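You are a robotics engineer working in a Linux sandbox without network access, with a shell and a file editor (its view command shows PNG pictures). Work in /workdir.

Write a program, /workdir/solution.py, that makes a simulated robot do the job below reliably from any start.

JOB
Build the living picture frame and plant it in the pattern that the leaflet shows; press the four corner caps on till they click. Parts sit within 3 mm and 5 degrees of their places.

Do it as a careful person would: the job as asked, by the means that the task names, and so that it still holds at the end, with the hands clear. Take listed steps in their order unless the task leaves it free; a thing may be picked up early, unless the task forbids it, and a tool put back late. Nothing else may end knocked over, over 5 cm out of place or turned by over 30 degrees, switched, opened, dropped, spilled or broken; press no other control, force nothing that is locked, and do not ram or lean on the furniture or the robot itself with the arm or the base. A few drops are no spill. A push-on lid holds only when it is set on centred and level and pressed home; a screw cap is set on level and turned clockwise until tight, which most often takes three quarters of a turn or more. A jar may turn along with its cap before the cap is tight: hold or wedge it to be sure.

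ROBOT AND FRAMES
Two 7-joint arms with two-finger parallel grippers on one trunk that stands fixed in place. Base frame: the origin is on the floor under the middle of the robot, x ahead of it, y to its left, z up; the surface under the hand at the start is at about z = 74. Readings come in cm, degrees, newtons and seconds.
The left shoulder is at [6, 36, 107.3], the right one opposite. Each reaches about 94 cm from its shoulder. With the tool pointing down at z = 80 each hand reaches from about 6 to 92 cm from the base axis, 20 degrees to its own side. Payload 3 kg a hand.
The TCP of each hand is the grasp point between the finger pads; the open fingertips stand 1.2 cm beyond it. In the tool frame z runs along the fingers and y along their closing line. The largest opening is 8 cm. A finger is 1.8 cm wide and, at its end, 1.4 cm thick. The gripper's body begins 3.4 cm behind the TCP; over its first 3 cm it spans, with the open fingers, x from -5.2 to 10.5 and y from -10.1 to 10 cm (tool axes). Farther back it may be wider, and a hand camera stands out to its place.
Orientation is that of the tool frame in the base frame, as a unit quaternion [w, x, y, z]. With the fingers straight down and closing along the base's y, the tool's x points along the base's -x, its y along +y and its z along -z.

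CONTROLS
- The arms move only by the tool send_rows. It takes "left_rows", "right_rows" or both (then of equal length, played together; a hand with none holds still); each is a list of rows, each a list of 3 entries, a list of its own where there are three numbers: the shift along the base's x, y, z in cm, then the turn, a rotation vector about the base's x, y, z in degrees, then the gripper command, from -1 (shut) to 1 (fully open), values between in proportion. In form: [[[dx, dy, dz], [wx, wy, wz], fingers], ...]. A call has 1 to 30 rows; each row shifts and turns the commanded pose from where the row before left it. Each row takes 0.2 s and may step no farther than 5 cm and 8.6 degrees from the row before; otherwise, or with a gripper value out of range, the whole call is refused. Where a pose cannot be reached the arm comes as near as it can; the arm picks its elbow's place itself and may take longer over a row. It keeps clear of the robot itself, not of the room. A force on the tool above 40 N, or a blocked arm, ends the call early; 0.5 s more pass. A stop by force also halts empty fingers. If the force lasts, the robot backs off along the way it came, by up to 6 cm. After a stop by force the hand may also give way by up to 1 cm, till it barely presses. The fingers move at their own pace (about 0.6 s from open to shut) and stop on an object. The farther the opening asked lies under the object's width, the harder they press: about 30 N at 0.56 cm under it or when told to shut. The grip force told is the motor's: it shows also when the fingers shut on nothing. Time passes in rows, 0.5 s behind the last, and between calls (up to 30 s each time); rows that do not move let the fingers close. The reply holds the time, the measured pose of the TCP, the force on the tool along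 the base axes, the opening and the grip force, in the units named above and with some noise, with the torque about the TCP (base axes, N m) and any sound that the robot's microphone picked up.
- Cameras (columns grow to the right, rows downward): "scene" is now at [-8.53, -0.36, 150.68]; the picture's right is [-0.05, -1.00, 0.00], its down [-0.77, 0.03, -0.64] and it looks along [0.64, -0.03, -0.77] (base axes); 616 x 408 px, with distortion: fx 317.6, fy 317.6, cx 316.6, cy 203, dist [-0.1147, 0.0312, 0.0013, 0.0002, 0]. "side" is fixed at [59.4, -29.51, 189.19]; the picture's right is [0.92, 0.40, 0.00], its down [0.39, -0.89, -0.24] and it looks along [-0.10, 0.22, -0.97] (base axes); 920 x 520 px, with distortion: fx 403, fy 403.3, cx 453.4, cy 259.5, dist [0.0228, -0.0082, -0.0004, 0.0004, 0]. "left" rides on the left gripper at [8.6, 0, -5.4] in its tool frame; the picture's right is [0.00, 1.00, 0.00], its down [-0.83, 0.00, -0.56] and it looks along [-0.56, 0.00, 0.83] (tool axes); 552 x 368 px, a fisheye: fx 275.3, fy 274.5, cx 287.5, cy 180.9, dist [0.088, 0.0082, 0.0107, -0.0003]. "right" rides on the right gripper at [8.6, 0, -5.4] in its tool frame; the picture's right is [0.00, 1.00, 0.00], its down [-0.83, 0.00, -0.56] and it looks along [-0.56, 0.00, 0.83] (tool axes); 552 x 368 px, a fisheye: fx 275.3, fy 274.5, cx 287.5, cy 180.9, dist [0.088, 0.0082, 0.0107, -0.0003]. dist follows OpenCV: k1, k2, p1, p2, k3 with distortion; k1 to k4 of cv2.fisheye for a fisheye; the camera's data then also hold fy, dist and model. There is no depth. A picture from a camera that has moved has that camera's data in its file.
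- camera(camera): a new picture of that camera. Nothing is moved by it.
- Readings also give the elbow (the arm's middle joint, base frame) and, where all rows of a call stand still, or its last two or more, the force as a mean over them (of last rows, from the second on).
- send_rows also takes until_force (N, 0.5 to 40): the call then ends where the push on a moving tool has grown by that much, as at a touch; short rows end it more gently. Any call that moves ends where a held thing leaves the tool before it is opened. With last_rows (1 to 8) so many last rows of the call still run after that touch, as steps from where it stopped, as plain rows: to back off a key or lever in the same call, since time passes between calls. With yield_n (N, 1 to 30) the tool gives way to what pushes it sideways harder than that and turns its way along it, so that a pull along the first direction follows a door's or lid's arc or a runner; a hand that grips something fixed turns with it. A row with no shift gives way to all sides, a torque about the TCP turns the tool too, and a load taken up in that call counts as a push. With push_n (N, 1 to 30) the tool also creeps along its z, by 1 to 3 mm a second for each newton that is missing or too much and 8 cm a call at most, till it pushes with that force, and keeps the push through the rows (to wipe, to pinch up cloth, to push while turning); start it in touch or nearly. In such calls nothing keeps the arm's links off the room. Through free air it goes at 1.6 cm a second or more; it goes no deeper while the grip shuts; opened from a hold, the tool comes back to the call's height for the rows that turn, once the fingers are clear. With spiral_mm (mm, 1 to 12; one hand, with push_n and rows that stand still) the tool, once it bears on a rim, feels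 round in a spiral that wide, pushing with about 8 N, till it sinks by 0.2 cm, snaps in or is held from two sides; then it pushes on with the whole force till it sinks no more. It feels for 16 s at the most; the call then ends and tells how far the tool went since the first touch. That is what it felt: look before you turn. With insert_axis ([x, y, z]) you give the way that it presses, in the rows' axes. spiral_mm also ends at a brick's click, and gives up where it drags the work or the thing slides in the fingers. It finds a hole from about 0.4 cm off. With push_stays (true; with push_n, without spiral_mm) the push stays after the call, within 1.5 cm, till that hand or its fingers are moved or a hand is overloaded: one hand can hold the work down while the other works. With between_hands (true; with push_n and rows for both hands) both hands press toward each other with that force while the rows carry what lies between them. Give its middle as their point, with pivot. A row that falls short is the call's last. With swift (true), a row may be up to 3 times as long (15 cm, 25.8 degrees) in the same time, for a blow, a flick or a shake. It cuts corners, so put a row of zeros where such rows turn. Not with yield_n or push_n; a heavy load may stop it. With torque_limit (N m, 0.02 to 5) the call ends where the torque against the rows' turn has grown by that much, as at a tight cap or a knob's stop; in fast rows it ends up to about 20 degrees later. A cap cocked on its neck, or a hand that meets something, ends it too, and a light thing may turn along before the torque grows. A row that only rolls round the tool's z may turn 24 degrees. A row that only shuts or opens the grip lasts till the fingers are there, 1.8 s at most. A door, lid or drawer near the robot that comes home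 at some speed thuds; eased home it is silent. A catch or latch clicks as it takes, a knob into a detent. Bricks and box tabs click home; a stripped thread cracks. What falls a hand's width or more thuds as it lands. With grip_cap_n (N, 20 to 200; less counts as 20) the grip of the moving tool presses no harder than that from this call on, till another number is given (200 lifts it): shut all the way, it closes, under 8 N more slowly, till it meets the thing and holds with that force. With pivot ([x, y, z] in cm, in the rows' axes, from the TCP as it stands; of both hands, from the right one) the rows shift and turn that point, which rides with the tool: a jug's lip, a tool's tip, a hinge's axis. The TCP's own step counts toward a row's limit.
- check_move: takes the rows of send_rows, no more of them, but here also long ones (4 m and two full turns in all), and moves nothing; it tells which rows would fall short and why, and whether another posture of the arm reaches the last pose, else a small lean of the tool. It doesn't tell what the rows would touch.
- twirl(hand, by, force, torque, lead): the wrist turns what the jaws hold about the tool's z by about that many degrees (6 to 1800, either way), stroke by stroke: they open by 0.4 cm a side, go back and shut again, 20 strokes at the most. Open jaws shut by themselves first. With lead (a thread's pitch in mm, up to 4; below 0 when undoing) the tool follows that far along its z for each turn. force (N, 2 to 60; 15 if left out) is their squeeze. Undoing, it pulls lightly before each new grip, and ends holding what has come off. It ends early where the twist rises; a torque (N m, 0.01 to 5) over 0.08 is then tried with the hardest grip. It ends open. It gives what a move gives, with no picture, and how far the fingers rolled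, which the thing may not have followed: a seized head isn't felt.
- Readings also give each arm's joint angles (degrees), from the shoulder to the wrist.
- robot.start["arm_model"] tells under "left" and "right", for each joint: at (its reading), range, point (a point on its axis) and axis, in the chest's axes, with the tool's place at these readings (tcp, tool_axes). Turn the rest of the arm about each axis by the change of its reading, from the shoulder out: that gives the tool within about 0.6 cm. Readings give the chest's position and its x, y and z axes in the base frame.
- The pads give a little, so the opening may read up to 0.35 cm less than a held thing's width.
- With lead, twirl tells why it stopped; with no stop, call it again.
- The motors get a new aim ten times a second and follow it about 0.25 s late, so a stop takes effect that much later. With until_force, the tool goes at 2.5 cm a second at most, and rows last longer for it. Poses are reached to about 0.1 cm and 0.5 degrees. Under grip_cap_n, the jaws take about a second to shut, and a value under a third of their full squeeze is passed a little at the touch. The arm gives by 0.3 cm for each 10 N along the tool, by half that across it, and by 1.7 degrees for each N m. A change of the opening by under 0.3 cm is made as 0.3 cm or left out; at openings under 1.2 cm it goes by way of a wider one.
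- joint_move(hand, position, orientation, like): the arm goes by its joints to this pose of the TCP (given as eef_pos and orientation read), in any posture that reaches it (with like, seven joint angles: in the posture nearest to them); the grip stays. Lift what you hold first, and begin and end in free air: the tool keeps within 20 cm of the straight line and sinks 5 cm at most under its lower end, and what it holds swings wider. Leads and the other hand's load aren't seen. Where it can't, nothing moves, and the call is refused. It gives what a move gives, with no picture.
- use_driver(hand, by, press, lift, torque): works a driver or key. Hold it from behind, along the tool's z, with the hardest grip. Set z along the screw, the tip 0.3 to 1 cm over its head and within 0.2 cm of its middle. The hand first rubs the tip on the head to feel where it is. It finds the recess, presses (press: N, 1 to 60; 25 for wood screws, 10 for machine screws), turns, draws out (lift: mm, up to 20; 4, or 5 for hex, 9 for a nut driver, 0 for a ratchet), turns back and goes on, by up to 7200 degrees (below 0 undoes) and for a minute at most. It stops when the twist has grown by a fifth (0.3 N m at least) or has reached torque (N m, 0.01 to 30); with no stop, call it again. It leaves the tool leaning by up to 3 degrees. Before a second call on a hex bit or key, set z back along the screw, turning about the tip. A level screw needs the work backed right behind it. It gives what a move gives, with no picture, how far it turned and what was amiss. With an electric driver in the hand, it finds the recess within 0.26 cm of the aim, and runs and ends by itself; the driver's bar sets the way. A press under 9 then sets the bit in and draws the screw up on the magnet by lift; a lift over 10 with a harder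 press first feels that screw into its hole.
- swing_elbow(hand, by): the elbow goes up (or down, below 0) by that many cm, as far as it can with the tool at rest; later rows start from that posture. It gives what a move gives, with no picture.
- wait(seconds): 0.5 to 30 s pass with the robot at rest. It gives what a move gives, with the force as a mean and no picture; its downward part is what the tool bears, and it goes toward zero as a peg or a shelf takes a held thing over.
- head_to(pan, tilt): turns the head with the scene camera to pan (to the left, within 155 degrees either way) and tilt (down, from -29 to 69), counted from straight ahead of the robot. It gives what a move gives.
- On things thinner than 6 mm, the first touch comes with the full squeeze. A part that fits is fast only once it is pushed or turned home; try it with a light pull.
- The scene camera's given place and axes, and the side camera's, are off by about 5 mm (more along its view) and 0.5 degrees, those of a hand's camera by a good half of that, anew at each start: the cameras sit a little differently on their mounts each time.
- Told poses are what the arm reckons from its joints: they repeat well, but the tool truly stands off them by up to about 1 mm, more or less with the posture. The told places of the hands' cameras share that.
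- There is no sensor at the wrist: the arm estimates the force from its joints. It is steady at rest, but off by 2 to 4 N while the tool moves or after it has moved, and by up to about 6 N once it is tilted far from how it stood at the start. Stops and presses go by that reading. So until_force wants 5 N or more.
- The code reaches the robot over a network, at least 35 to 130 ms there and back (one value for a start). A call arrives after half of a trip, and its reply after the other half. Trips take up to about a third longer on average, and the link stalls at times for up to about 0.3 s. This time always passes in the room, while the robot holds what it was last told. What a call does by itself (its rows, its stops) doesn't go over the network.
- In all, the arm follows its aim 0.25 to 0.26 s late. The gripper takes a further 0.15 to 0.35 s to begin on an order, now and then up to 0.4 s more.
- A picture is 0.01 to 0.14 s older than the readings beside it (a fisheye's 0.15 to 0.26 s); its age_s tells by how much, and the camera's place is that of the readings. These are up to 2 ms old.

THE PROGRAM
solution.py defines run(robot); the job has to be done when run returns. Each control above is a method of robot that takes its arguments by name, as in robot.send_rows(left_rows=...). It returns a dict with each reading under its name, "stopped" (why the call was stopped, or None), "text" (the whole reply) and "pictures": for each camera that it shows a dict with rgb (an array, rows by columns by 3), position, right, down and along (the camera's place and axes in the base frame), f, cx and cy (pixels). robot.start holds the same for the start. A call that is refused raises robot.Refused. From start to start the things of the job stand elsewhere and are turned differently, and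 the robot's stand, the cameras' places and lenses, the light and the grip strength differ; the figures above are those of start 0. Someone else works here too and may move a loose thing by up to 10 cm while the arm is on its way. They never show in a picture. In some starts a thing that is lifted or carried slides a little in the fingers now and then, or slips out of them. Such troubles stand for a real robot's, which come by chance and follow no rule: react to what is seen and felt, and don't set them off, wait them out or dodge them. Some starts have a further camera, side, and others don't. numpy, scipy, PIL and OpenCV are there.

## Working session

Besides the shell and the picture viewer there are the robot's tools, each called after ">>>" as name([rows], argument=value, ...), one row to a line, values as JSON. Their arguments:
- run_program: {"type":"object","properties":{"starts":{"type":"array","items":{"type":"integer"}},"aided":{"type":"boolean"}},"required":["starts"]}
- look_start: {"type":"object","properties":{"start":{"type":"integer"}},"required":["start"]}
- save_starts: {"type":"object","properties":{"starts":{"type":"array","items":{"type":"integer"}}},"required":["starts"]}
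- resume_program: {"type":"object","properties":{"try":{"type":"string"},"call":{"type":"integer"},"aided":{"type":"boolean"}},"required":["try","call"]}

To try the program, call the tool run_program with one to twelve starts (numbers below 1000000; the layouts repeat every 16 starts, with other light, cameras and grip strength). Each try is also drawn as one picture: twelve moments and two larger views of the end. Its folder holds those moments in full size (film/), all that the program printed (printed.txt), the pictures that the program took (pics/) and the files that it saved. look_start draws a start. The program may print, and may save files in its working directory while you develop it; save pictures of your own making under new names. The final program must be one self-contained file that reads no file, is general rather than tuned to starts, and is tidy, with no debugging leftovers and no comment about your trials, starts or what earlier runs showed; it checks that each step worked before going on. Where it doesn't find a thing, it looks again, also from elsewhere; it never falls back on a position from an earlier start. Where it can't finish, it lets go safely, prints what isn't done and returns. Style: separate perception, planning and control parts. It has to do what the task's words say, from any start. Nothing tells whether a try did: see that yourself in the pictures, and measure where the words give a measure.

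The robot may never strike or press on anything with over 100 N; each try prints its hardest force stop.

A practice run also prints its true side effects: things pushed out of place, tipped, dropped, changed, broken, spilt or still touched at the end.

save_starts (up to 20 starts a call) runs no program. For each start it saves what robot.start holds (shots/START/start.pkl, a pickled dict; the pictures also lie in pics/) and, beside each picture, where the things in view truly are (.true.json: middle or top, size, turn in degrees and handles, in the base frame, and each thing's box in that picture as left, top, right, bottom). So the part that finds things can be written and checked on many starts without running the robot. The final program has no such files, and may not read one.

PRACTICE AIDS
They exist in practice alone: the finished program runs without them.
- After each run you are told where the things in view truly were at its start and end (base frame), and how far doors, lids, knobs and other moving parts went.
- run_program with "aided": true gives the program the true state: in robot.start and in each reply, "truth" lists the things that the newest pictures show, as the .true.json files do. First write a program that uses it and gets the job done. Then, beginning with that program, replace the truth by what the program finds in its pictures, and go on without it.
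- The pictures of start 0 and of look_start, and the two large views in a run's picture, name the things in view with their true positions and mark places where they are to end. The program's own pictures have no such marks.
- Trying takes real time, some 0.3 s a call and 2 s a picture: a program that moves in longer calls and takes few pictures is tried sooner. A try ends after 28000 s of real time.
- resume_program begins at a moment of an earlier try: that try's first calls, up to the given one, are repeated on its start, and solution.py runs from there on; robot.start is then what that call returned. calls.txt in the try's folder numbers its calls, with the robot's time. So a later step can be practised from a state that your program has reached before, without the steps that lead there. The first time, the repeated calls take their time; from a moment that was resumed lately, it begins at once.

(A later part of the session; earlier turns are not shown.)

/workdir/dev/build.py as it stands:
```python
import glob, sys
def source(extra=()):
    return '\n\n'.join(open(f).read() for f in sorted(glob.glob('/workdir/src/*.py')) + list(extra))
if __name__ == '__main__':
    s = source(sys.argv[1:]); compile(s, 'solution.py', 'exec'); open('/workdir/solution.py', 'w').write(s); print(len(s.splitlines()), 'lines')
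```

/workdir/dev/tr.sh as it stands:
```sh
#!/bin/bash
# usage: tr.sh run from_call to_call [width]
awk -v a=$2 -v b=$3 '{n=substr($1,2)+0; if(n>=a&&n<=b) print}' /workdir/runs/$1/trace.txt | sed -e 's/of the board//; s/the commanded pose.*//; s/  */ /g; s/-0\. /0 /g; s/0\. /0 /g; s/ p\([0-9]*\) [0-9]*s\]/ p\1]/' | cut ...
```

```bash
cd /workdir; dev/tr.sh 042_start174 225 290 150 | grep -v 'examine True' ; echo; dev/tr.sh 042_start177 160 530 150 | grep -E 'PLAN|Mishap|rise|spiral'
```

```text
[225 p44] board [-0.23 0.24 -0.58] 0.94 [0.14 0.08 0.15]
[225 p44] examine False 1 [0.02 0.14 0.91] [0.92 3.55]
[229 p45] examine False 2 [-0.08 0.03 0.83] [0.84 3.04]
[232 p46] examine False 3 [-0.05 0.03 0.95] [0.95 3.66]
[232 p46] Mishap: the short side at x 0.0, y -12.3 does not sit in its place.
[235 p46] elbow right 31.2 31.1
[239 p47] elbow right 34.8 7.2
[249 p50] board [0 0 0.] 0.86 [-0.09 0.32 -0.43]
[249 p50] among 4.9s [ 0.04 -0.04 -0.12]
[249 p50] examine False 4 [-0.15 0.12 0 ] [0.19 0.36]
[249 p50] search 2.1s dropped [] new ['short side [66.9, -11.3, 79.5] t7'] missing [] MB 279
[249 p50] PLAN 0.0s short side [66.9, -11.3, 79.5] t7 -> short side at x 0.0, y -12.3 PRESS
[252 p50] spiral None ["right joints allow a turn about the tool's z of: [130.0, -240.0]", 'the right tool went since the first touch: [-0.08, 0.31, -
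[266 p54] board [0 0 0.] 0.86 [-0.04 0.28 -0.55]
[266 p54] among 5.0s [0.27 0.22 1.09]
[266 p54] examine False 4 [-0.1 0.08 0 ] [0.12 0.72]
[266 p54] search 2.0s dropped [] new ['short side [67.4, -11.2, 79.7] t5'] missing [] MB 279
[266 p54] PLAN 0.0s short side [67.4, -11.2, 79.7] t5 -> short side at x 0.0, y -12.3 PRESS
[269 p54] spiral stopped in row 4 (right hand): it sank and bears again, or is held from two sides; 
[269 p54] !! [] stopped in row 4 (right hand): it sank and bears again, or is held from two sides; 
[283 p58] board [ 0 0 -0.] 0.88 [0.23 0.5 0.54]
[283 p58] among 5.7s [ 0.01 -0.04 0.08]
[283 p58] search 1.6s dropped [] new ['short side [67.4, -11.2, 78.1] t0'] missing [] MB 279
[283 p58] PLAN 1.7s cap [83.9, -40.5, 75.7] t0 -> cap at x 6.4, y 12.2 r c4.6 o4.0 k0 g[-0.0, 0.0, 0.9] yaw 2>31 tilt 20>20
[286 p59] track True [-0.02 0 0.01 0 -0.01 0.27] sup 0.99

[160 p34] rise 2.38 [-0.02 0 ] F [-1.5 1.3 2.2]
[164 p35] rise 2.00 [0.08 0.06] F [-2.5 -0.2 2.4]
[167 p36] spiral stopped in row 4 (right hand): it sank and bears again, or is held from two sides; 
[179 p39] Mishap: the short side at x 0.0, y 12.3 does not sit in its place.
[192 p43] PLAN 0.0s short side [57.0, 17.7, 79.6] t5 -> short side at x 0.0, y 12.3 PRESS
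[195 p43] spiral None ["left joints allow a turn about the tool's z of: [250.0, -150.0]", 'the left tool went since the first touch: [0.34, 0.17, -0.0
[209 p47] PLAN 0.0s short side [57.4, 17.7, 79.7] t5 -> short side at x 0.0, y 12.3 PRESS
[212 p47] spiral None ["left joints allow a turn about the tool's z of: [250.0, -150.0]", 'the left tool went since the first touch: [0.04, -0.4, -0.0
[228 p51] PLAN 0.0s short side [57.7, 17.6, 79.7] t5 -> short side at x 0.0, y 12.3 PRESS
[231 p51] spiral None ["left joints allow a turn about the tool's z of: [250.0, -150.0]", 'the left tool went since the first touch: [0.28, -0.25, 0.0
[248 p55] PLAN 1.3s short side [58.0, 17.6, 79.7] t5 -> short side at x 0.0, y 12.3 l c0.1 o4.2 k0 g[0.0, -0.0, 0.9] yaw -3>-2 tilt 5>0
[275 p59] rise 2.37 [0.03 0.06] F [0.5 3.2 1.4]
[279 p60] rise 2.08 [0.02 0.11] F [0 1. 0.9]
[282 p61] spiral None ["left joints allow a turn about the tool's z of: [260.0, -140.0]", 'the left tool went since the first touch: [0.22, 0.35, -0.5
[295 p64] Mishap: the short side at x 0.0, y 12.3 does not sit in its place.
[308 p68] PLAN 1.2s short side [58.3, 17.9, 79.6] t6 -> short side at x 0.0, y 12.3 l c0.3 o4.2 k0 g[-0.7, 0.0, 0.9] yaw -5>-5 tilt 6>0
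[321 p70] Mishap: the short side is stuck in the frame.
[337 p74] PLAN 1.2s short side [58.3, 18.0, 79.6] t5 -> short side at x 0.0, y 12.3 l c1.2 o4.2 k0 g[-3.5, 0.0, 0.9] yaw -5>-5 tilt 5>0
[363 p78] rise 2.83 [0.01 0.01] F [0.2 1.3 1.5]
[366 p79] spiral None ["left joints allow a turn about the tool's z of: [260.0, -150.0]", 'the left tool went since the first touch: [0.29, 0.22, -0.0
[368 p79] rise 0.06 [0.21 0.18] F [1.8 1.8 1. ]
[374 p80] PLAN 0.4s short side [74.0, -28.7, 76.9] t0 -> short side at x 0.0, y -12.3 r c0.5 o4.2 k0 g[-0.0, 0.0, 0.9] yaw 97>-5 tilt 0>0
[399 p83] rise 3.06 [ 0 -0.05] F [1.3 1.2 3. ]
[402 p84] spiral stopped in row 4 (right hand): it sank and bears again, or is held from two sides; 
[404 p84] rise 1.61 [-0.02 0.14] F [0.5 4.3 2.9]
[419 p88] Mishap: the short side at x 0.0, y -12.3 does not sit in its place.
[435 p92] PLAN 0.0s short side [56.2, -6.3, 79.6] t5 -> short side at x 0.0, y -12.3 PRESS
[438 p92] spiral None ["right joints allow a turn about the tool's z of: [150.0, -240.0]", 'the right tool went since the first touch: [-0.66, -0.03, 
[456 p96] PLAN 0.0s short side [56.3, -6.2, 79.7] t5 -> short side at x 0.0, y -12.3 PRESS
[459 p96] spiral None ["right joints allow a turn about the tool's z of: [150.0, -240.0]", 'the right tool went since the first touch: [-0.47, 0.21, -
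[475 p100] PLAN 0.0s short side [56.3, -6.0, 79.7] t5 -> short side at x 0.0, y -12.3 PRESS
[478 p100] spiral None ["right joints allow a turn about the tool's z of: [150.0, -240.0]", 'the right tool went since the first touch: [-0.36, 0.31, 
[495 p104] PLAN 1.1s short side [56.3, -6.0, 79.6] t5 -> short side at x 0.0, y -12.3 r c0.2 o4.2 k0 g[0.0, -0.0, 0.9] yaw -5>-5 tilt 5>0
[518 p108] rise 2.92 [-0.05 -0.03] F [-0.7 1.8 2.5]
[521 p109] spiral stopped in row 4 (right hand): it sank and bears again, or is held from two sides; 
[523 p109] rise 1.66 [-0.15 -0.13] F [-1.3 2.8 3.4]
```

```bash
cd /workdir; python3 dev/build.py dev/trace.py; python3 dev/lint.py x
```

```text
2754 lines
unknown attrs set()
unused set()
unused local seat_cap {'slot'}
```

>>> run_program(starts=[190,318,313,189,191,195,300,302], aided=true)

```text
start 190: the program ran to its end; ended at 1516 s after 1002 calls; force stops 0; side effects: none; picture: runs/044_start190/film.png
truly, at the start (base frame, cm): long frame side middle [65.0, -19.0, 76.9], turned 0.0 degrees; short frame side middle [65.5, -47.8, 75.0], turned -171.0 degrees; long frame side middle [65.0, -24.5, 76.9], turned 0.0 degrees; short frame side middle [68.2, -34.5, 76.9], turned -90.0 degrees; long divider middle [51.5, 0.5, 76.8], turned -90.0 degrees; short divider middle [54.5, -31.0, 76.6], turned 0.0 degrees; short divider middle [54.5, -35.5, 76.6], turned 0.0 degrees; short divider middle [54.5, -40.0, 76.6], turned 0.0 degrees; purple echeveria plug middle [67.6, 27.5, 77.8], turned 139.0 degrees; blue echeveria plug middle [75.8, 29.7, 77.8], turned -154.0 degrees; golden sedum plug middle [73.9, 19.4, 77.9], turned 120.0 degrees; houseleek plug middle [73.5, 40.5, 77.8], turned 166.0 degrees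; houseleek plug middle [85.0, 27.1, 77.8], turned 126.0 degrees; golden sedum plug middle [49.9, 47.0, 77.6], turned -117.0 degrees; blue echeveria plug middle [83.6, 35.3, 77.8], turned 28.0 degrees; purple echeveria plug middle [80.9, 46.5, 77.6], turned 137.0 degrees
truly, at the end (base frame, cm): long frame side middle [60.5, 0.5, 78.1], turned 90.0 degrees; short frame side middle [67.1, -11.7, 78.1], turned 0.0 degrees; long frame side middle [73.5, 0.5, 78.1], turned 90.0 degrees; short frame side middle [66.9, 12.7, 78.1], turned -180.0 degrees; long divider middle [67.0, 0.5, 77.6], turned -90.0 degrees; short divider middle [67.1, -5.3, 77.8], turned 0.0 degrees; short divider middle [67.0, 6.3, 77.8], turned 0.0 degrees; short divider middle [67.0, 0.5, 77.8], turned 0.0 degrees; purple echeveria plug middle [69.9, 9.2, 79.0], turned 180.0 degrees; blue echeveria plug middle [69.8, 3.5, 79.0], turned 90.0 degrees; golden sedum plug middle [70.0, -2.4, 79.1], turned 90.0 degrees; houseleek plug middle [70.0, -8.2, 79.0], turned -180.0 degrees; houseleek plug middle [64.1, 9.2, 79.0], turned 180.0 degrees; golden sedum plug middle [64.0, 3.4, 79.1], turned -180.0 degrees; blue echeveria plug middle [64.2, -2.4, 79.0], turned -90.0 degrees; purple echeveria plug middle [64.2, -8.1, 79.0], turned 90.0 degrees
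The frame is built and planted.

start 318: the program ran to its end; ended at 1388 s after 893 calls; force stops 0; side effects: none; picture: runs/044_start318/film.png
truly, at the start (base frame, cm): long frame side middle [65.0, -19.0, 76.9], turned 0.0 degrees; short frame side middle [65.5, -47.8, 75.0], turned -171.0 degrees; long frame side middle [65.0, -24.5, 76.9], turned 0.0 degrees; short frame side middle [68.2, -34.5, 76.9], turned -90.0 degrees; long divider middle [51.5, 0.5, 76.8], turned -90.0 degrees; short divider middle [54.5, -31.0, 76.6], turned 0.0 degrees; short divider middle [54.5, -35.5, 76.6], turned 0.0 degrees; short divider middle [54.5, -40.0, 76.6], turned 0.0 degrees; purple echeveria plug middle [67.6, 27.5, 77.8], turned 139.0 degrees; blue echeveria plug middle [75.8, 29.7, 77.8], turned -154.0 degrees; golden sedum plug middle [73.9, 19.4, 77.9], turned 120.0 degrees; houseleek plug middle [73.5, 40.5, 77.8], turned 166.0 degrees; houseleek plug middle [85.0, 27.1, 77.8], turned 126.0 degrees; golden sedum plug middle [49.9, 47.0, 77.6], turned -117.0 degrees; blue echeveria plug middle [83.6, 35.3, 77.8], turned 28.0 degrees; purple echeveria plug middle [80.9, 46.5, 77.6], turned 137.0 degrees
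truly, at the end (base frame, cm): long frame side middle [60.8, 0.6, 78.1], turned 90.0 degrees; short frame side middle [67.3, -11.7, 78.1], turned -180.0 degrees; long frame side middle [73.7, 0.6, 78.1], turned 90.0 degrees; short frame side middle [67.3, 12.8, 78.1], turned -180.0 degrees; long divider middle [67.3, 0.6, 77.6], turned -90.0 degrees; short divider middle [67.2, 6.3, 77.8], turned 0.0 degrees; short divider middle [67.3, 0.6, 77.8], turned 0.0 degrees; short divider middle [67.3, -5.2, 77.8], turned 0.0 degrees; purple echeveria plug middle [70.2, 9.3, 79.0], turned 180.0 degrees; blue echeveria plug middle [70.2, 3.4, 79.0], turned 90.0 degrees; golden sedum plug middle [70.1, -2.4, 79.1], turned 90.0 degrees; houseleek plug middle [70.1, -8.1, 79.0], turned 90.0 degrees; houseleek plug middle [64.4, 9.2, 79.0], turned -179.0 degrees; golden sedum plug middle [64.3, 3.5, 79.1], turned -180.0 degrees; blue echeveria plug middle [64.4, -2.4, 79.0], turned -90.0 degrees; purple echeveria plug middle [64.4, -8.2, 79.0], turned 90.0 degrees
The frame is built and planted.

start 313: the program ran to its end; ended at 1201 s after 784 calls; force stops 0; side effects: none; picture: runs/044_start313/film.png
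truly, at the start (base frame, cm): long frame side middle [70.0, -19.0, 76.9], turned 0.0 degrees; short frame side middle [76.5, -30.0, 76.9], turned 0.0 degrees; long frame side middle [70.0, -24.5, 76.9], turned 0.0 degrees; short frame side middle [81.6, -45.2, 76.8], turned -120.0 degrees; long divider middle [56.5, 0.5, 76.8], turned -90.0 degrees; short divider middle [59.5, -31.0, 76.6], turned 0.0 degrees; short divider middle [59.5, -35.5, 76.6], turned 0.0 degrees; short divider middle [59.5, -40.0, 76.6], turned 0.0 degrees; purple echeveria plug middle [76.1, 21.4, 77.8], turned -153.0 degrees; blue echeveria plug middle [61.8, 44.2, 77.8], turned -93.0 degrees; golden sedum plug middle [83.3, 32.5, 77.9], turned -89.0 degrees; houseleek plug middle [61.5, 22.4, 77.8], turned -90.0 degrees; houseleek plug middle [53.6, 41.7, 77.8], turned -4.0 degrees; golden sedum plug middle [73.2, 37.8, 77.9], turned -37.0 degrees; blue echeveria plug middle [90.1, 40.5, 77.8], turned -153.0 degrees; purple echeveria plug middle [73.8, 47.7, 77.3], turned 83.0 degrees
truly, at the end (base frame, cm): long frame side middle [65.6, 0.7, 78.1], turned 90.0 degrees; short frame side middle [72.1, 12.9, 78.1], turned 0.0 degrees; long frame side middle [78.4, 0.7, 78.1], turned 90.0 degrees; short frame side middle [72.0, -11.6, 78.1], turned 180.0 degrees; long divider middle [72.0, 0.7, 77.6], turned -90.0 degrees; short divider middle [72.0, 6.4, 77.8], turned -1.0 degrees; short divider middle [72.0, 0.6, 77.8], turned 0.0 degrees; short divider middle [71.9, -5.1, 77.8], turned 0.0 degrees; purple echeveria plug middle [69.0, -8.0, 79.0], turned 180.0 degrees; blue echeveria plug middle [75.1, 3.5, 79.0], turned -180.0 degrees; golden sedum plug middle [74.9, -2.3,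 79.1], turned 180.0 degrees; houseleek plug middle [74.8, -7.9, 79.0], turned 0.0 degrees; houseleek plug middle [69.2, 9.4, 79.0], turned -1.0 degrees; golden sedum plug middle [69.2, 3.5, 79.1], turned -91.0 degrees; blue echeveria plug middle [69.2, -2.3, 79.0], turned 180.0 degrees; purple echeveria plug middle [74.7, 9.2, 79.0], turned 0.0 degrees
The frame is built and planted.

start 189: the program ran to its end; ended at 1198 s after 802 calls; force stops 0; side effects: none; picture: runs/044_start189/film.png
truly, at the start (base frame, cm): long frame side middle [50.0, -19.0, 76.9], turned 0.0 degrees; short frame side middle [56.5, -30.0, 76.9], turned 0.0 degrees; long frame side middle [50.0, -24.5, 76.9], turned 0.0 degrees; short frame side middle [67.9, -36.0, 76.9], turned 0.0 degrees; long divider middle [36.5, 0.5, 76.8], turned -90.0 degrees; short divider middle [39.5, -31.0, 76.6], turned 0.0 degrees; short divider middle [39.5, -35.5, 76.6], turned 0.0 degrees; short divider middle [39.5, -40.0, 76.6], turned 0.0 degrees; purple echeveria plug middle [51.7, 47.7, 77.3], turned -85.0 degrees; blue echeveria plug middle [34.9, 43.4, 77.8], turned 23.0 degrees; golden sedum plug middle [72.9, 26.9, 77.9], turned -171.0 degrees; houseleek plug middle [41.5, 22.4, 77.8], turned -90.0 degrees; houseleek plug middle [69.4, 35.1, 77.8], turned 122.0 degrees; golden sedum plug middle [44.2, 41.8, 77.9], turned 166.0 degrees; blue echeveria plug middle [64.4, 43.9, 77.8], turned 1.0 degrees; purple echeveria plug middle [53.4, 23.8, 77.8], turned -60.0 degrees
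truly, at the end (base frame, cm): long frame side middle [45.6, 0.4, 78.1], turned 90.0 degrees; short frame side middle [51.9, -11.9, 78.1], turned -1.0 degrees; long frame side middle [58.5, 0.4, 78.1], turned 90.0 degrees; short frame side middle [52.2, 12.7, 78.1], turned 0.0 degrees; long divider middle [52.1, 0.4, 77.6], turned -91.0 degrees; short divider middle [52.2, 6.2, 77.8], turned -1.0 degrees; short divider middle [52.0, -5.4, 77.8], turned -1.0 degrees; short divider middle [52.1, 0.4, 77.8], turned -1.0 degrees; purple echeveria plug middle [49.1, -8.3, 79.0], turned 90.0 degrees; blue echeveria plug middle [49.2, -2.5, 79.0], turned -91.0 degrees; golden sedum plug middle [49.3, 3.4, 79.1], turned 179.0 degrees; houseleek plug middle [54.9, -8.4, 79.0], turned 179.0 degrees; houseleek plug middle [49.3, 9.2, 79.0], turned 90.0 degrees; golden sedum plug middle [55.0, -2.6, 79.1], turned 90.0 degrees; blue echeveria plug middle [55.0, 3.3, 79.0], turned -91.0 degrees; purple echeveria plug middle [55.1, 9.0, 79.0], turned -91.0 degrees
The frame is built and planted.

start 191: the program ran to its end; ended at 1198 s after 812 calls; force stops 0; side effects: none; picture: runs/044_start191/film.png
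truly, at the start (base frame, cm): long frame side middle [70.0, -29.0, 76.9], turned 0.0 degrees; short frame side middle [88.7, -40.5, 76.9], turned 8.0 degrees; long frame side middle [70.0, -34.5, 76.9], turned 0.0 degrees; short frame side middle [88.3, -54.1, 76.9], turned -94.0 degrees; long divider middle [56.5, -9.5, 76.8], turned -90.0 degrees; short divider middle [59.5, -41.0, 76.6], turned 0.0 degrees; short divider middle [59.5, -45.5, 76.6], turned 0.0 degrees; short divider middle [59.5, -50.0, 76.6], turned 0.0 degrees; purple echeveria plug middle [87.0, 34.6, 77.8], turned -47.0 degrees; blue echeveria plug middle [53.3, 36.9, 77.5], turned 106.0 degrees; golden sedum plug middle [84.4, 20.8, 77.9], turned 0.0 degrees; houseleek plug middle [61.5, 12.4, 77.8], turned -90.0 degrees; houseleek plug middle [70.5, 34.0, 77.8], turned -136.0 degrees; golden sedum plug middle [81.5, 13.0, 77.9], turned 159.0 degrees; blue echeveria plug middle [72.8, 25.6, 77.8], turned 106.0 degrees; purple echeveria plug middle [83.1, 27.5, 77.8], turned 5.0 degrees
truly, at the end (base frame, cm): long frame side middle [65.7, -9.6, 78.1], turned 90.0 degrees; short frame side middle [72.2, 2.7, 78.1], turned 0.0 degrees; long frame side middle [78.6, -9.5, 78.1], turned 90.0 degrees; short frame side middle [72.2, -21.8, 78.1], turned 0.0 degrees; long divider middle [72.2, -9.5, 77.6], turned -90.0 degrees; short divider middle [72.2, -9.6, 77.8], turned 0.0 degrees; short divider middle [72.1, -3.8, 77.8], turned 0.0 degrees; short divider middle [72.2, -15.3, 77.8], turned 0.0 degrees; purple echeveria plug middle [69.3, -18.2, 79.0], turned -90.0 degrees; blue echeveria plug middle [69.3, -12.4, 79.0], turned 0.0 degrees; golden sedum plug middle [69.3, -6.7, 79.1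], turned -90.0 degrees; houseleek plug middle [75.0, -18.3, 79.0], turned 0.0 degrees; houseleek plug middle [69.2, -0.8, 79.0], turned -90.0 degrees; golden sedum plug middle [75.0, -12.4, 79.1], turned -180.0 degrees; blue echeveria plug middle [75.1, -6.6, 79.0], turned 0.0 degrees; purple echeveria plug middle [75.1, -0.8, 79.0], turned 90.0 degrees
The frame is built and planted.

start 195: the program ran to its end; ended at 1178 s after 790 calls; force stops 0; side effects: none; picture: runs/044_start195/film.png
truly, at the start (base frame, cm): long frame side middle [53.7, -17.2, 76.9], turned 6.0 degrees; short frame side middle [64.4, -32.0, 76.9], turned 171.0 degrees; long frame side middle [55.0, -24.5, 76.9], turned 0.0 degrees; short frame side middle [76.5, -47.4, 75.0], turned -178.0 degrees; long divider middle [41.5, 0.5, 76.8], turned -90.0 degrees; short divider middle [44.5, -31.0, 76.6], turned 0.0 degrees; short divider middle [44.5, -35.5, 76.6], turned 0.0 degrees; short divider middle [44.5, -40.0, 76.6], turned 0.0 degrees; purple echeveria plug middle [68.6, 43.0, 77.8], turned 173.0 degrees; blue echeveria plug middle [48.9, 42.6, 77.8], turned -99.0 degrees; golden sedum plug middle [62.1, 30.7, 77.9], turned 57.0 degrees; houseleek plug middle [39.5, 41.8, 77.8], turned 44.0 degrees; houseleek plug middle [72.8, 30.7, 77.8], turned 152.0 degrees; golden sedum plug middle [46.5, 31.2, 77.9], turned -90.0 degrees; blue echeveria plug middle [65.9, 19.2, 77.8], turned -156.0 degrees; purple echeveria plug middle [58.7, 47.8, 77.4], turned -109.0 degrees
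truly, at the end (base frame, cm): long frame side middle [50.6, 0.6, 78.1], turned 90.0 degrees; short frame side middle [57.1, 12.9, 78.1], turned 180.0 degrees; long frame side middle [63.5, 0.5, 78.1], turned 90.0 degrees; short frame side middle [57.0, -11.7, 78.1], turned 0.0 degrees; long divider middle [57.0, 0.6, 77.6], turned -90.0 degrees; short divider middle [57.0, -5.2, 77.8], turned 0.0 degrees; short divider middle [57.1, 0.6, 77.8], turned 0.0 degrees; short divider middle [57.1, 6.4, 77.8], turned 0.0 degrees; purple echeveria plug middle [59.9, 9.3, 79.0], turned 91.0 degrees; blue echeveria plug middle [54.1, -2.3, 79.0], turned 90.0 degrees; golden sedum plug middle [54.1, 3.5, 79.1], turned 0.0 degrees; houseleek plug middle [54.2, 9.3, 79.0], turned 0.0 degrees; houseleek plug middle [59.9, -8.0, 79.0], turned 90.0 degrees; golden sedum plug middle [60.0, -2.3, 79.1], turned 180.0 degrees; blue echeveria plug middle [59.9, 3.4, 79.0], turned 90.0 degrees; purple echeveria plug middle [54.1, -8.1, 79.0], turned -179.0 degrees
The frame is built and planted.

start 300: the program ran to its end; ended at 1064 s after 695 calls; force stops 0; side effects: none; picture: runs/044_start300/film.png
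truly, at the start (base frame, cm): long frame side middle [65.0, -24.0, 76.9], turned 0.0 degrees; short frame side middle [71.5, -35.0, 76.9], turned 0.0 degrees; long frame side middle [65.0, -29.5, 76.9], turned 0.0 degrees; short frame side middle [71.5, -40.2, 76.9], turned 0.0 degrees; long divider middle [51.5, -4.5, 76.8], turned -90.0 degrees; short divider middle [54.5, -36.0, 76.6], turned 0.0 degrees; short divider middle [54.5, -40.5, 76.6], turned 0.0 degrees; short divider middle [54.5, -45.0, 76.6], turned 0.0 degrees; purple echeveria plug middle [69.8, 17.3, 77.8], turned -91.0 degrees; blue echeveria plug middle [53.0, 35.0, 77.8], turned -120.0 degrees; golden sedum plug middle [82.8, 27.6, 77.9], turned 65.0 degrees; houseleek plug middle [56.5, 17.4, 77.8], turned -90.0 degrees; houseleek plug middle [71.9, 37.5, 77.8], turned 98.0 degrees; golden sedum plug middle [77.5, 13.6, 77.9], turned -76.0 degrees; blue echeveria plug middle [66.0, 26.2, 77.8], turned -90.0 degrees; purple echeveria plug middle [74.3, 25.7, 77.8], turned -151.0 degrees
truly, at the end (base frame, cm): long frame side middle [60.6, -4.5, 78.1], turned 89.0 degrees; short frame side middle [67.1, 7.8, 78.1], turned -1.0 degrees; long frame side middle [73.5, -4.5, 78.1], turned 90.0 degrees; short frame side middle [66.9, -16.8, 78.1], turned -1.0 degrees; long divider middle [67.1, -4.5, 77.6], turned -91.0 degrees; short divider middle [67.0, -4.5, 77.8], turned 0.0 degrees; short divider middle [67.1, 1.3, 77.8], turned 0.0 degrees; short divider middle [67.0, -10.3, 77.8], turned -1.0 degrees; purple echeveria plug middle [64.1, -13.2, 79.0], turned 179.0 degrees; blue echeveria plug middle [64.1, -7.4, 79.0], turned 179.0 degrees; golden sedum plug middle [69.8, -7.5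, 79.1], turned 0.0 degrees; houseleek plug middle [64.3, 4.2, 79.0], turned -91.0 degrees; houseleek plug middle [69.8, -13.2, 79.0], turned 1.0 degrees; golden sedum plug middle [64.3, -1.6, 79.1], turned 179.0 degrees; blue echeveria plug middle [69.9, -1.6, 79.0], turned 180.0 degrees; purple echeveria plug middle [70.0, 4.2, 79.0], turned 180.0 degrees
The frame is built and planted.

start 302: the program ran to its end; ended at 1508 s after 918 calls; force stops 3, the hardest at 59 N; side effects: none; picture: runs/044_start302/film.png
truly, at the start (base frame, cm): long frame side middle [65.0, -19.0, 76.9], turned 0.0 degrees; short frame side middle [65.4, -47.8, 75.0], turned -171.0 degrees; long frame side middle [65.0, -24.5, 76.9], turned 0.0 degrees; short frame side middle [68.2, -34.5, 76.9], turned -90.0 degrees; long divider middle [51.5, 0.5, 76.8], turned -90.0 degrees; short divider middle [54.5, -31.0, 76.6], turned 0.0 degrees; short divider middle [54.5, -35.5, 76.6], turned 0.0 degrees; short divider middle [54.5, -40.0, 76.6], turned 0.0 degrees; purple echeveria plug middle [67.6, 27.5, 77.8], turned 139.0 degrees; blue echeveria plug middle [75.8, 29.7, 77.8], turned -154.0 degrees; golden sedum plug middle [73.9, 19.4, 77.9], turned 120.0 degrees; houseleek plug middle [73.5, 40.5, 77.8], turned 166.0 degrees; houseleek plug middle [85.0, 27.1, 77.8], turned 126.0 degrees; golden sedum plug middle [49.9, 46.9, 77.6], turned -117.0 degrees; blue echeveria plug middle [83.6, 35.3, 77.8], turned 28.0 degrees; purple echeveria plug middle [80.9, 46.5, 77.6], turned 137.0 degrees
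truly, at the end (base frame, cm): long frame side middle [61.1, 0.4, 78.1], turned 92.0 degrees; short frame side middle [67.9, -11.7, 78.1], turned -178.0 degrees; long frame side middle [73.9, 0.9, 78.1], turned 92.0 degrees; short frame side middle [67.0, 12.8, 78.1], turned -178.0 degrees; long divider middle [51.5, 0.5, 76.8], turned -90.0 degrees; short divider middle [54.5, -31.0, 76.6], turned 0.0 degrees; short divider middle [54.5, -35.5, 76.6], turned 0.0 degrees; short divider middle [54.5, -40.0, 76.6], turned 0.0 degrees; purple echeveria plug middle [67.6, 27.5, 77.8], turned 139.0 degrees; blue echeveria plug middle [75.8, 29.7, 77.8], turned -154.0 degrees; golden sedum plug middle [48.7, 34.2, 77.2], turned 51.0 degrees; houseleek plug middle [73.5, 40.5, 77.8], turned 166.0 degrees; houseleek plug middle [85.0, 27.1, 77.8], turned 126.0 degrees; golden sedum plug middle [49.6, 47.0, 77.6], turned -116.0 degrees; blue echeveria plug middle [83.6, 35.3, 77.8], turned 28.0 degrees; purple echeveria plug middle [80.9, 46.5, 77.6], turned 137.0 degrees
Stopped, because no way was found to put in the cap at x -6.4, y -12.2 of the board. Not in place: cap at x -6
```

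```bash
cd /workdir; python3 dev/judge.py 044 | cut -c1-200; python3 dev/anom.py 044 | cut -c1-170 | head -90
```

```text
044_start189 1198s long frame 0.11 0.0 1 0|short frame 0.10 0.0 1 0|long div 0.03 0.0 0 0|short div 0.06 0.0 0 0|plug 0.11 0.1 1 0
044_start190 1516s long frame 0.12 0.0 0 0|short frame 0.02 0.0 0 0|long div 0.01 0.0 0 0|short div 0.05 0.0 0 0|plug 0.12 0.1 0 0
044_start191 1198s long frame 0.08 0.0 0 0|short frame 0.08 0.0 0 0|long div 0.06 0.0 0 0|short div 0.08 0.0 0 0|plug 0.11 0.1 0 0
044_start195 1178s long frame 0.08 0.0 0 0|short frame 0.11 0.0 0 0|long div 0.05 0.0 0 0|short div 0.06 0.0 0 0|plug 0.12 0.1 1 0
044_start300 1064s long frame 0.07 0.0 1 0|short frame 0.11 0.0 1 0|long div 0.05 0.0 1 0|short div 0.05 0.0 1 0|plug 0.15 0.1 1 0
044_start302 not done
044_start313 1201s long frame 0.07 0.0 0 0|short frame 0.08 0.0 0 0|long div 0.04 0.0 0 1|short div 0.09 0.0 1 0|plug 0.28 0.1 1 0
044_start318 1388s long frame 0.09 0.0 0 0|short frame 0.06 0.0 0 0|long div 0.05 0.0 0 0|short div 0.09 0.0 0 0|plug 0.10 0.1 1 0
56 plugs mean [ 0. -0.] sd [0.07 0.06] largest [0.12 0.12 0.13 0.13 0.15 0.17 0.19 0.28]
44_start189 | 210/p42 M: fingers did not close on cap.; 293/p52 spiral; 454/p74 M: purple plug at x 2.9, y 8.7 may hang askew and ; 478/p79 examine False; 526/p88 M: blue
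44_start190 | 234/p43 examine False; 246/p45 M: fingers did not close on cap.; 519/p81 examine False; 595/p93 M: plug slipped out of fingers.; 610/p97 examine False; 686/
44_start191 | 522/p84 M: green plug at x 2.9, y -8.7 may hang askew and ; 547/p89 examine False; 599/p98 M: green plug at x -2.9, y 8.7 may hang askew and ; 624/p103 exam
44_start195 | 202/p39 unwind; 234/p44 M: fingers did not close on cap.; 482/p74 M: plug slipped out of fingers.; 539/p85 M: plug slipped out of fingers.; 736/p121 M: purp
44_start300 | 91/p22 M: long side slipped out of fingers.; 104/p26 examine False
44_start302 | 201/p39 unwind; 230/p43 held [-0.0, -0.1, -5.3] 0.84; 236/p44 examine False; 239/p45 examine False; 242/p46 examine False; 242/p46 M: short side at x 0.0, y
44_start313 | 151/p32 M: short side slipped out of fingers.; 174/p37 M: short side slipped out of fingers.; 364/p63 PLAN 8.2s None; 404/p73 held [0.0, 1.1, 1.6] 0.82; 404
44_start318 | 176/p36 examine False; 207/p40 unwind; 231/p44 examine False; 314/p52 track [0.0, -0.0, 0.3]; 314/p52 M: cap lies otherwise than planned for.; 531/p84 exami
```

View /workdir/runs/044_start302/film.png

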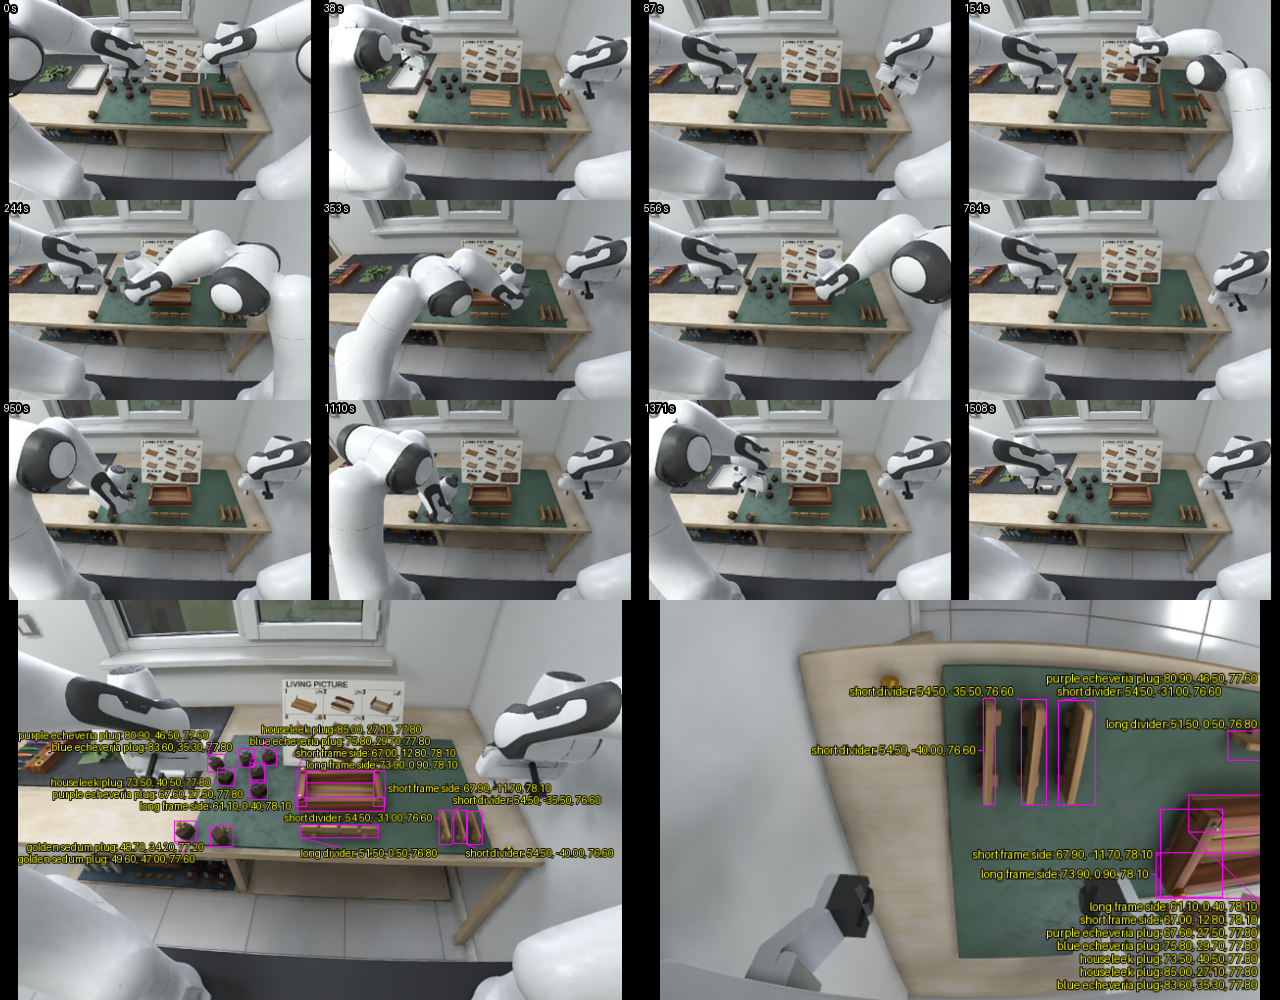

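```bash
cd /workdir; dev/tr.sh 044_start302 0 920 190 | grep -E 'PLAN|Mishap|search|!!|track|hold|Stopped' | cut -c1-200 | sed -n 1,140p
```

```text
[78 p21] search 16.1s dropped [] new ['long side [65.0, -19.0, 76.9] t0', 'long side [65.0, -24.5, 76.9] t0', 'long divider [51.5, 0.5, 76.8] t0', 'short side [65.4, -47.8, 75.0] t90', 'shor
[78 p21] search 8.8s dropped [] new ['gold plug [73.8, 19.5, 76.4] t0', 'gold plug [49.9, 46.5, 76.3] t16', 'green plug [84.9, 27.2, 76.4] t0', 'purple plug [80.8, 46.1, 76.4] t19', 'purple 
[78 p21] PLAN 2.6s long side [65.0, -24.5, 76.9] t0 -> long side at x 6.5, y 0.0 r c1.2 o3.3 k0 g[-4.9, 0.0, 0.9] yaw 0>90 tilt 0>0
[81 p22] track True [ 0.02 0 0 0.03 -0.04 -0.05] sup 0.97
[86 p22] hold 1.99
[110 p26] PLAN 1.4s long side [65.0, -19.0, 76.9] t0 -> long side at x -6.5, y 0.0 r c1.2 o4.2 k0 g[7.7, -0.0, 0.9] yaw 0>90 tilt 0>0
[113 p27] track True [0 -0.01 -0.01 -0.02 0.04 0 ] sup 0.99
[118 p27] hold 1.97
[142 p31] PLAN 0.7s short side [68.2, -34.5, 76.9] t0 -> short side at x 0.0, y 12.3 r c1.0 o4.2 k0 g[-1.6, 0.0, 0.9] yaw 90>0 tilt 10>10
[145 p32] track True [0 -0.02 -0.01 0 -0.02 0.03] sup 0.99
[150 p32] hold 1.97
[174 p36] PLAN 3.6s short side [65.4, -47.8, 75.0] t90 -> short side at x 0.0, y -12.3 r c16.3 o6.2 k0 g[1.0, 1.6, 0.0] yaw 9>176 tilt 10>46 l c0.0 o4.2 k0 g[-3.9, 0.0, 1.0] yaw -11>0 tilt 9
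[177 p37] track True [-0.02 -0.02 0 0 -0.04 0.02] sup 0.97
[182 p37] hold 3.93
[190 p39] track True [-0.05 0.02 0.07 -0.3 -0.27 0.18] sup 0.90
[195 p39] hold 1.97
[242 p46] Mishap: the short side at x 0.0, y -12.3 does not sit in its place.
[258 p50] search 2.2s dropped [] new ['short side [67.1, -11.8, 79.6] t5'] missing [] MB 275
[258 p50] PLAN 0.0s short side [67.1, -11.8, 79.6] t5 -> short side at x 0.0, y -12.3 PRESS
[276 p54] search 2.4s dropped [] new ['short side [67.5, -11.7, 79.6] t5'] missing [] MB 275
[276 p54] PLAN 0.0s short side [67.5, -11.7, 79.6] t5 -> short side at x 0.0, y -12.3 PRESS
[294 p58] search 2.4s dropped [] new ['short side [67.7, -11.7, 79.6] t5'] missing [] MB 275
[294 p58] PLAN 0.0s short side [67.7, -11.7, 79.6] t5 -> short side at x 0.0, y -12.3 PRESS
[312 p62] search 2.9s dropped ['cap [78.2, -14.5, 75.6] t0'] new ['short side [68.0, -11.6, 79.6] t5', 'cap [78.2, -14.5, 75.6] t0'] missing [] MB 275
[312 p62] PLAN 1.6s short side [68.0, -11.6, 79.6] t5 -> short side at x 0.0, y -12.3 r c0.1 o4.2 k0 g[-0.0, 0.0, 0.9] yaw 2>2 tilt 5>0
[315 p63] track True [ 0.02 0 -0.03 0.01 -0.35 -0.04] sup 0.98
[320 p63] hold 1.97
[346 p68] PLAN 1.6s cap [83.7, -40.6, 75.7] t0 -> cap at x 6.4, y 12.2 r c4.4 o4.0 k0 g[-0.0, 0.0, 0.9] yaw -7>32 tilt 20>20
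[349 p69] track True [ 0.03 0 0 -0.41 -1.22 0.05] sup 0.98
[354 p69] hold 1.71
[368 p70] !! ['heard: snap'] None
[372 p70] PLAN 1.3s cap [78.2, -14.5, 75.6] t0 -> cap at x 6.4, y -12.2 r c1.8 o4.0 k0 g[0.2, -0.1, 0.8] yaw -3>17 tilt 0>0
[376 p71] track True [0 0.03 0 0 0.01 0.31] sup 0.92
[381 p71] hold 1.72
[395 p72] !! ['heard: snap'] None
[399 p72] PLAN 0.4s cap [86.3, -35.4, 75.7] t0 -> cap at x -6.4, y 12.2 r c3.4 o4.0 k0 g[-0.1, 0.0, 0.8] yaw -3>47 tilt 10>10
[403 p73] track True [ 0.04 -0.02 -0.02 -0.45 -0.95 0.05] sup 0.98
[408 p73] hold 1.67
[421 p74] !! ['heard: snap'] None
[425 p74] PLAN 7.4s cap [51.0, -45.5, 74.9] t90 -> None r c1.6 o4.0 k0 g[0.0, 0.9, 0.0] yaw -91>14 tilt 0>0
[428 p75] track True [ 0.04 -0.02 0.1 -0.71 1.73 -1.73] sup 0.96
[433 p75] Mishap: the fingers did not close on the cap.
[446 p78] search 1.8s dropped [] new ['cap [47.5, -49.6, 74.8] t90'] missing [] MB 275
[446 p78] PLAN 8.6s None
[462 p83] search 1.6s dropped [] new ['cap [73.0, 19.2, 80.0] t149'] missing [] MB 275
[462 p83] PLAN 4.3s cap [73.0, 19.2, 80.0] t149 -> None l c6.5 o4.0 k0 g[-0.8, 0.4, -0.7] yaw -35>0 tilt 23>30
[465 p84] track True [ 0.07 0.08 -0.01 7.64 -7.24 -3.37] sup 0.72
[465 p84] Mishap: the cap lies otherwise than planned for.
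[466 p84] PLAN 4.7s cap [73.0, 19.1, 80.0] t142 -> None l c9.5 o4.0 k0 g[-0.7, 0.4, -1.0] yaw -37>0 tilt 22>40
[469 p85] track True [ 0.07 0.06 -0.05 -2.6 0.55 1.58] sup 0.78
[474 p85] hold 1.81
[480 p86] !! [] stopped in row 6 (left hand): the force on the tool passed its limit at 40 N (the readings are from after the stop); 
[480 p86] Mishap: the left arm did not get through: stopped in row 6 (left hand): the force on the tool passed its limit at 40 N (the readings are from after the stop); 
[487 p87] !! [] stopped in row 3 (left hand): the force on the tool passed its limit at 59 N (the readings are from after the stop); 
[487 p87] Mishap: the left arm did not get through: stopped in row 3 (left hand): the force on the tool passed its limit at 59 N (the readings are from after the stop); 
[493 p88] !! [] stopped in row 6 (left hand): the force on the tool passed its limit at 40 N (the readings are from after the stop); 
[493 p88] Mishap: the left arm did not get through: stopped in row 6 (left hand): the force on the tool passed its limit at 40 N (the readings are from after the stop); 
[517 p93] search 2.3s dropped [] new ['cap [50.4, 32.0, 77.6] t68'] missing [] MB 275
[517 p93] PLAN 3.8s cap [50.4, 32.0, 77.6] t68 -> None l c5.0 o4.0 k0 g[0.6, 0.3, 0.8] yaw -18>45 tilt 28>10
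[520 p94] track True [-0.06 0.02 0.04 -0.16 -1.67 -5. ] sup 0.84
[520 p94] Mishap: something new lies by the cap.
[534 p98] search 2.1s dropped ['cap [50.5, 31.9, 77.6] t69'] new ['cap [50.5, 31.8, 77.3] t95'] missing [] MB 275
[534 p98] PLAN 3.7s cap [50.5, 31.8, 77.3] t95 -> None l c8.0 o4.0 k0 g[0.9, -0.2, 0.3] yaw -37>-45 tilt 29>40
[539 p99] track False [0 0 0 0 0 -0.] sup 0.32
[539 p99] Mishap: the cap is no longer where it was.
[554 p102] search 1.4s dropped [] new ['cap [50.4, 32.1, 77.3] t16'] missing [] MB 275
[554 p102] PLAN 2.5s cap [50.4, 32.1, 77.3] t16 -> cap at x -6.4, y -12.2 l c1.4 o4.0 k0 g[-0.0, 0.0, 0.8] yaw -5>-43 tilt 16>0
[559 p103] track True [-0.02 -0.09 0.04 7.57 -0.36 -0.55] sup 0.79
[561 p103] Mishap: the fingers met something on their way to the cap.
[577 p106] search 0.6s dropped [] new [] missing [] MB 275
[577 p106] PLAN 2.3s cap [50.4, 32.0, 77.6] t28 -> cap at x -6.4, y -12.2 l c2.1 o4.0 k0 g[-0.0, 0.1, 0.8] yaw -64>-43 tilt 20>10
[584 p107] track True [ 0.06 0 -0.02 2.51 -3.32 2.3 ] sup 0.77
[589 p107] Mishap: the fingers did not close on the cap.
[605 p110] search 1.3s dropped [] new ['cap [50.9, 32.2, 77.5] t94'] missing [] MB 275
[605 p110] PLAN 3.4s cap [50.9, 32.2, 77.5] t94 -> None l c7.7 o4.0 k0 g[0.0, 0.9, 0.5] yaw -69>-90 tilt 34>30
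[610 p111] track True [ 0.01 0.02 0.12 -3.96 1.12 0.04] sup 0.70
[615 p111] Mishap: the fingers did not close on the cap.
[631 p114] search 1.4s dropped [] new ['cap [51.1, 32.6, 77.6] t21'] missing [] MB 275
[631 p114] PLAN 2.5s cap [51.1, 32.6, 77.6] t21 -> cap at x -6.4, y -12.2 l c1.8 o4.0 k0 g[-0.0, 0.0, 0.8] yaw 24>-43 tilt 21>0
[637 p115] track True [-0.04 -0.01 0.02 6.25 1.15 -1.43] sup 0.76
[639 p115] Mishap: the fingers met something on their way to the cap.
[654 p118] search 0.5s dropped [] new [] missing [] MB 275
[654 p118] PLAN 2.4s cap [51.1, 32.7, 77.6] t25 -> cap at x -6.4, y -12.2 l c2.1 o4.0 k0 g[-0.0, 0.0, 0.8] yaw -35>-43 tilt 25>0
[659 p119] track True [ 0.01 0.02 -0.01 3.86 -2.69 0.02] sup 0.70
[664 p119] Mishap: the fingers did not close on the cap.
[679 p122] search 2.3s dropped [] new ['cap [50.8, 33.7, 77.3] t97'] missing [] MB 275
[679 p122] PLAN 3.5s cap [50.8, 33.7, 77.3] t97 -> None l c8.7 o4.0 k0 g[-0.2, 0.9, 0.3] yaw -46>-45 tilt 35>40
[684 p123] track False [ 0 0 0 0 0 -0.] sup 0.40
[684 p123] Mishap: the cap is no longer where it was.
[704 p127] search 1.5s dropped [] new ['cap [49.6, 46.8, 79.5] t79'] missing [] MB 275
[704 p127] PLAN 3.3s cap [49.6, 46.8, 79.5] t79 -> None l c10.4 o4.0 k0 g[0.2, 0.8, 0.6] yaw 103>45 tilt 42>10
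[711 p128] track True [ 0.06 -0.02 0.05 2.52 2.08 -1.35] sup 0.87
[716 p128] Mishap: the fingers did not close on the cap.
[731 p131] search 1.9s dropped [] new ['cap [50.7, 33.8, 79.6] t89'] missing [] MB 275
[731 p131] PLAN 3.4s cap [50.7, 33.8, 79.6] t89 -> None l c6.9 o4.0 k0 g[0.8, -0.4, 0.3] yaw -75>-45 tilt 19>40
[736 p132] track False [ 0 0 0 0 0 0.] sup 0.32
[736 p132] Mishap: the cap is no longer where it was.
[746 p135] search 1.1s dropped [] new ['cap [51.3, 33.0, 77.5] t13'] missing [] MB 275
[746 p135] PLAN 2.2s cap [51.3, 33.0, 77.5] t13 -> cap at x -6.4, y -12.2 l c1.5 o4.0 k0 g[0.0, -0.0, 0.8] yaw 52>-43 tilt 13>0
[751 p136] track True [-0.06 -0.02 -0.02 6.13 0.38 0.9 ] sup 0.72
[753 p136] Mishap: the fingers met something on their way to the cap.
[768 p139] search 0.5s dropped [] new [] missing [] MB 275
[768 p139] PLAN 2.2s cap [51.2, 33.0, 77.7] t24 -> cap at x -6.4, y -12.2 l c2.1 o4.0 k0 g[-0.1, 0.1, 0.8] yaw -106>-43 tilt 14>10
[773 p140] track True [ 0.02 0.06 -0.01 9.36 6.53 1.04] sup 0.84
[775 p140] Mishap: the fingers met something on their way to the cap.
[790 p143] search 0.6s dropped [] new [] missing [] MB 275
[790 p143] PLAN 2.4s cap [50.8, 33.1, 77.7] t30 -> cap at x -6.4, y -12.2 l c2.9 o4.0 k0 g[-0.1, 0.1, 0.8] yaw -131>-43 tilt 22>10
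[797 p144] track True [-0.01 0.04 -0.04 6.29 7.16 0.22] sup 0.80
[799 p144] Mishap: the fingers met something on their way to the cap.
[812 p147] search 0.6s dropped [] new [] missing [] MB 275
[812 p147] PLAN 2.1s cap [50.8, 33.2, 77.6] t30 -> cap at x -6.4, y -12.2 l c3.0 o4.0 k0 g[-0.3, 0.1, 0.8] yaw -87>-73 tilt 11>20
[817 p148] track True [ 0.02 -0.04 0.01 3.6 2.21 1. ] sup 0.85
[819 p148] Mishap: the fingers met something on their way to the cap.
[836 p151] search 0.6s dropped [] new [] missing [] MB 275
[836 p151] PLAN 1.9s cap [50.5, 33.1, 77.6] t35 -> cap at x -6.4, y -12.2 l c3.2 o4.0 k0 g[-0.2, 0.2, 0.8] yaw 69>-133 tilt 18>20
[841 p152] track True [-0.05 0.07 -0.04 0.86 -9.63 1.76] sup 0.74
[843 p152] Mishap: the fingers met something on their way to the cap.
[855 p155] search 0.5s dropped [] new [] missing [] MB 275
[855 p155] PLAN 2.1s cap [50.4, 33.1, 77.6] t24 -> cap at x -6.4, y -12.2 l c3.1 o4.0 k0 g[-0.2, -0.2, 0.8] yaw -20>-43 tilt 24>0
[860 p156] track True [ -0.05 -0.04 0 -11.56 -2.65 -3.65] sup 0.81
[865 p156] Mishap: the fingers did not close on the cap.
[882 p160] search 1.5s dropped [] new ['cap [50.4, 33.0, 77.3] t86'] missing [] MB 275
[882 p160] PLAN 3.2s cap [50.4, 33.0, 77.3] t86 -> None l c7.9 o4.0 k0 g[0.2, -0.9, 0.3] yaw -23>-45 tilt 22>40
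[887 p161] track False [ 0 0 0 0 0 0.] sup 0.48
[887 p161] Mishap: the cap is no longer where it was.
[907 p165] search 1.6s dropped [] new ['cap [50.4, 33.1, 77.3] t85'] missing [] MB 275
[907 p165] PLAN 3.6s cap [50.4, 33.1, 77.3] t85 -> None l c9.1 o4.0 k0 g[-0.0, -0.8, 0.4] yaw -30>90 tilt 5>50
[912 p166] track True [ 0.12 -0.1 -0.08 -27.46 9.54 -4.05] sup 0.70
[912 p166] Mishap: the cap lies otherwise than planned for.
[912 p166] Stopped, because no way was found to put in the cap at x -6.4, y -12.2 . Not in place: cap at x -6.4, y -12.2 of the board; long divider at x 0.0, y 0.0 of the board; short divide
```

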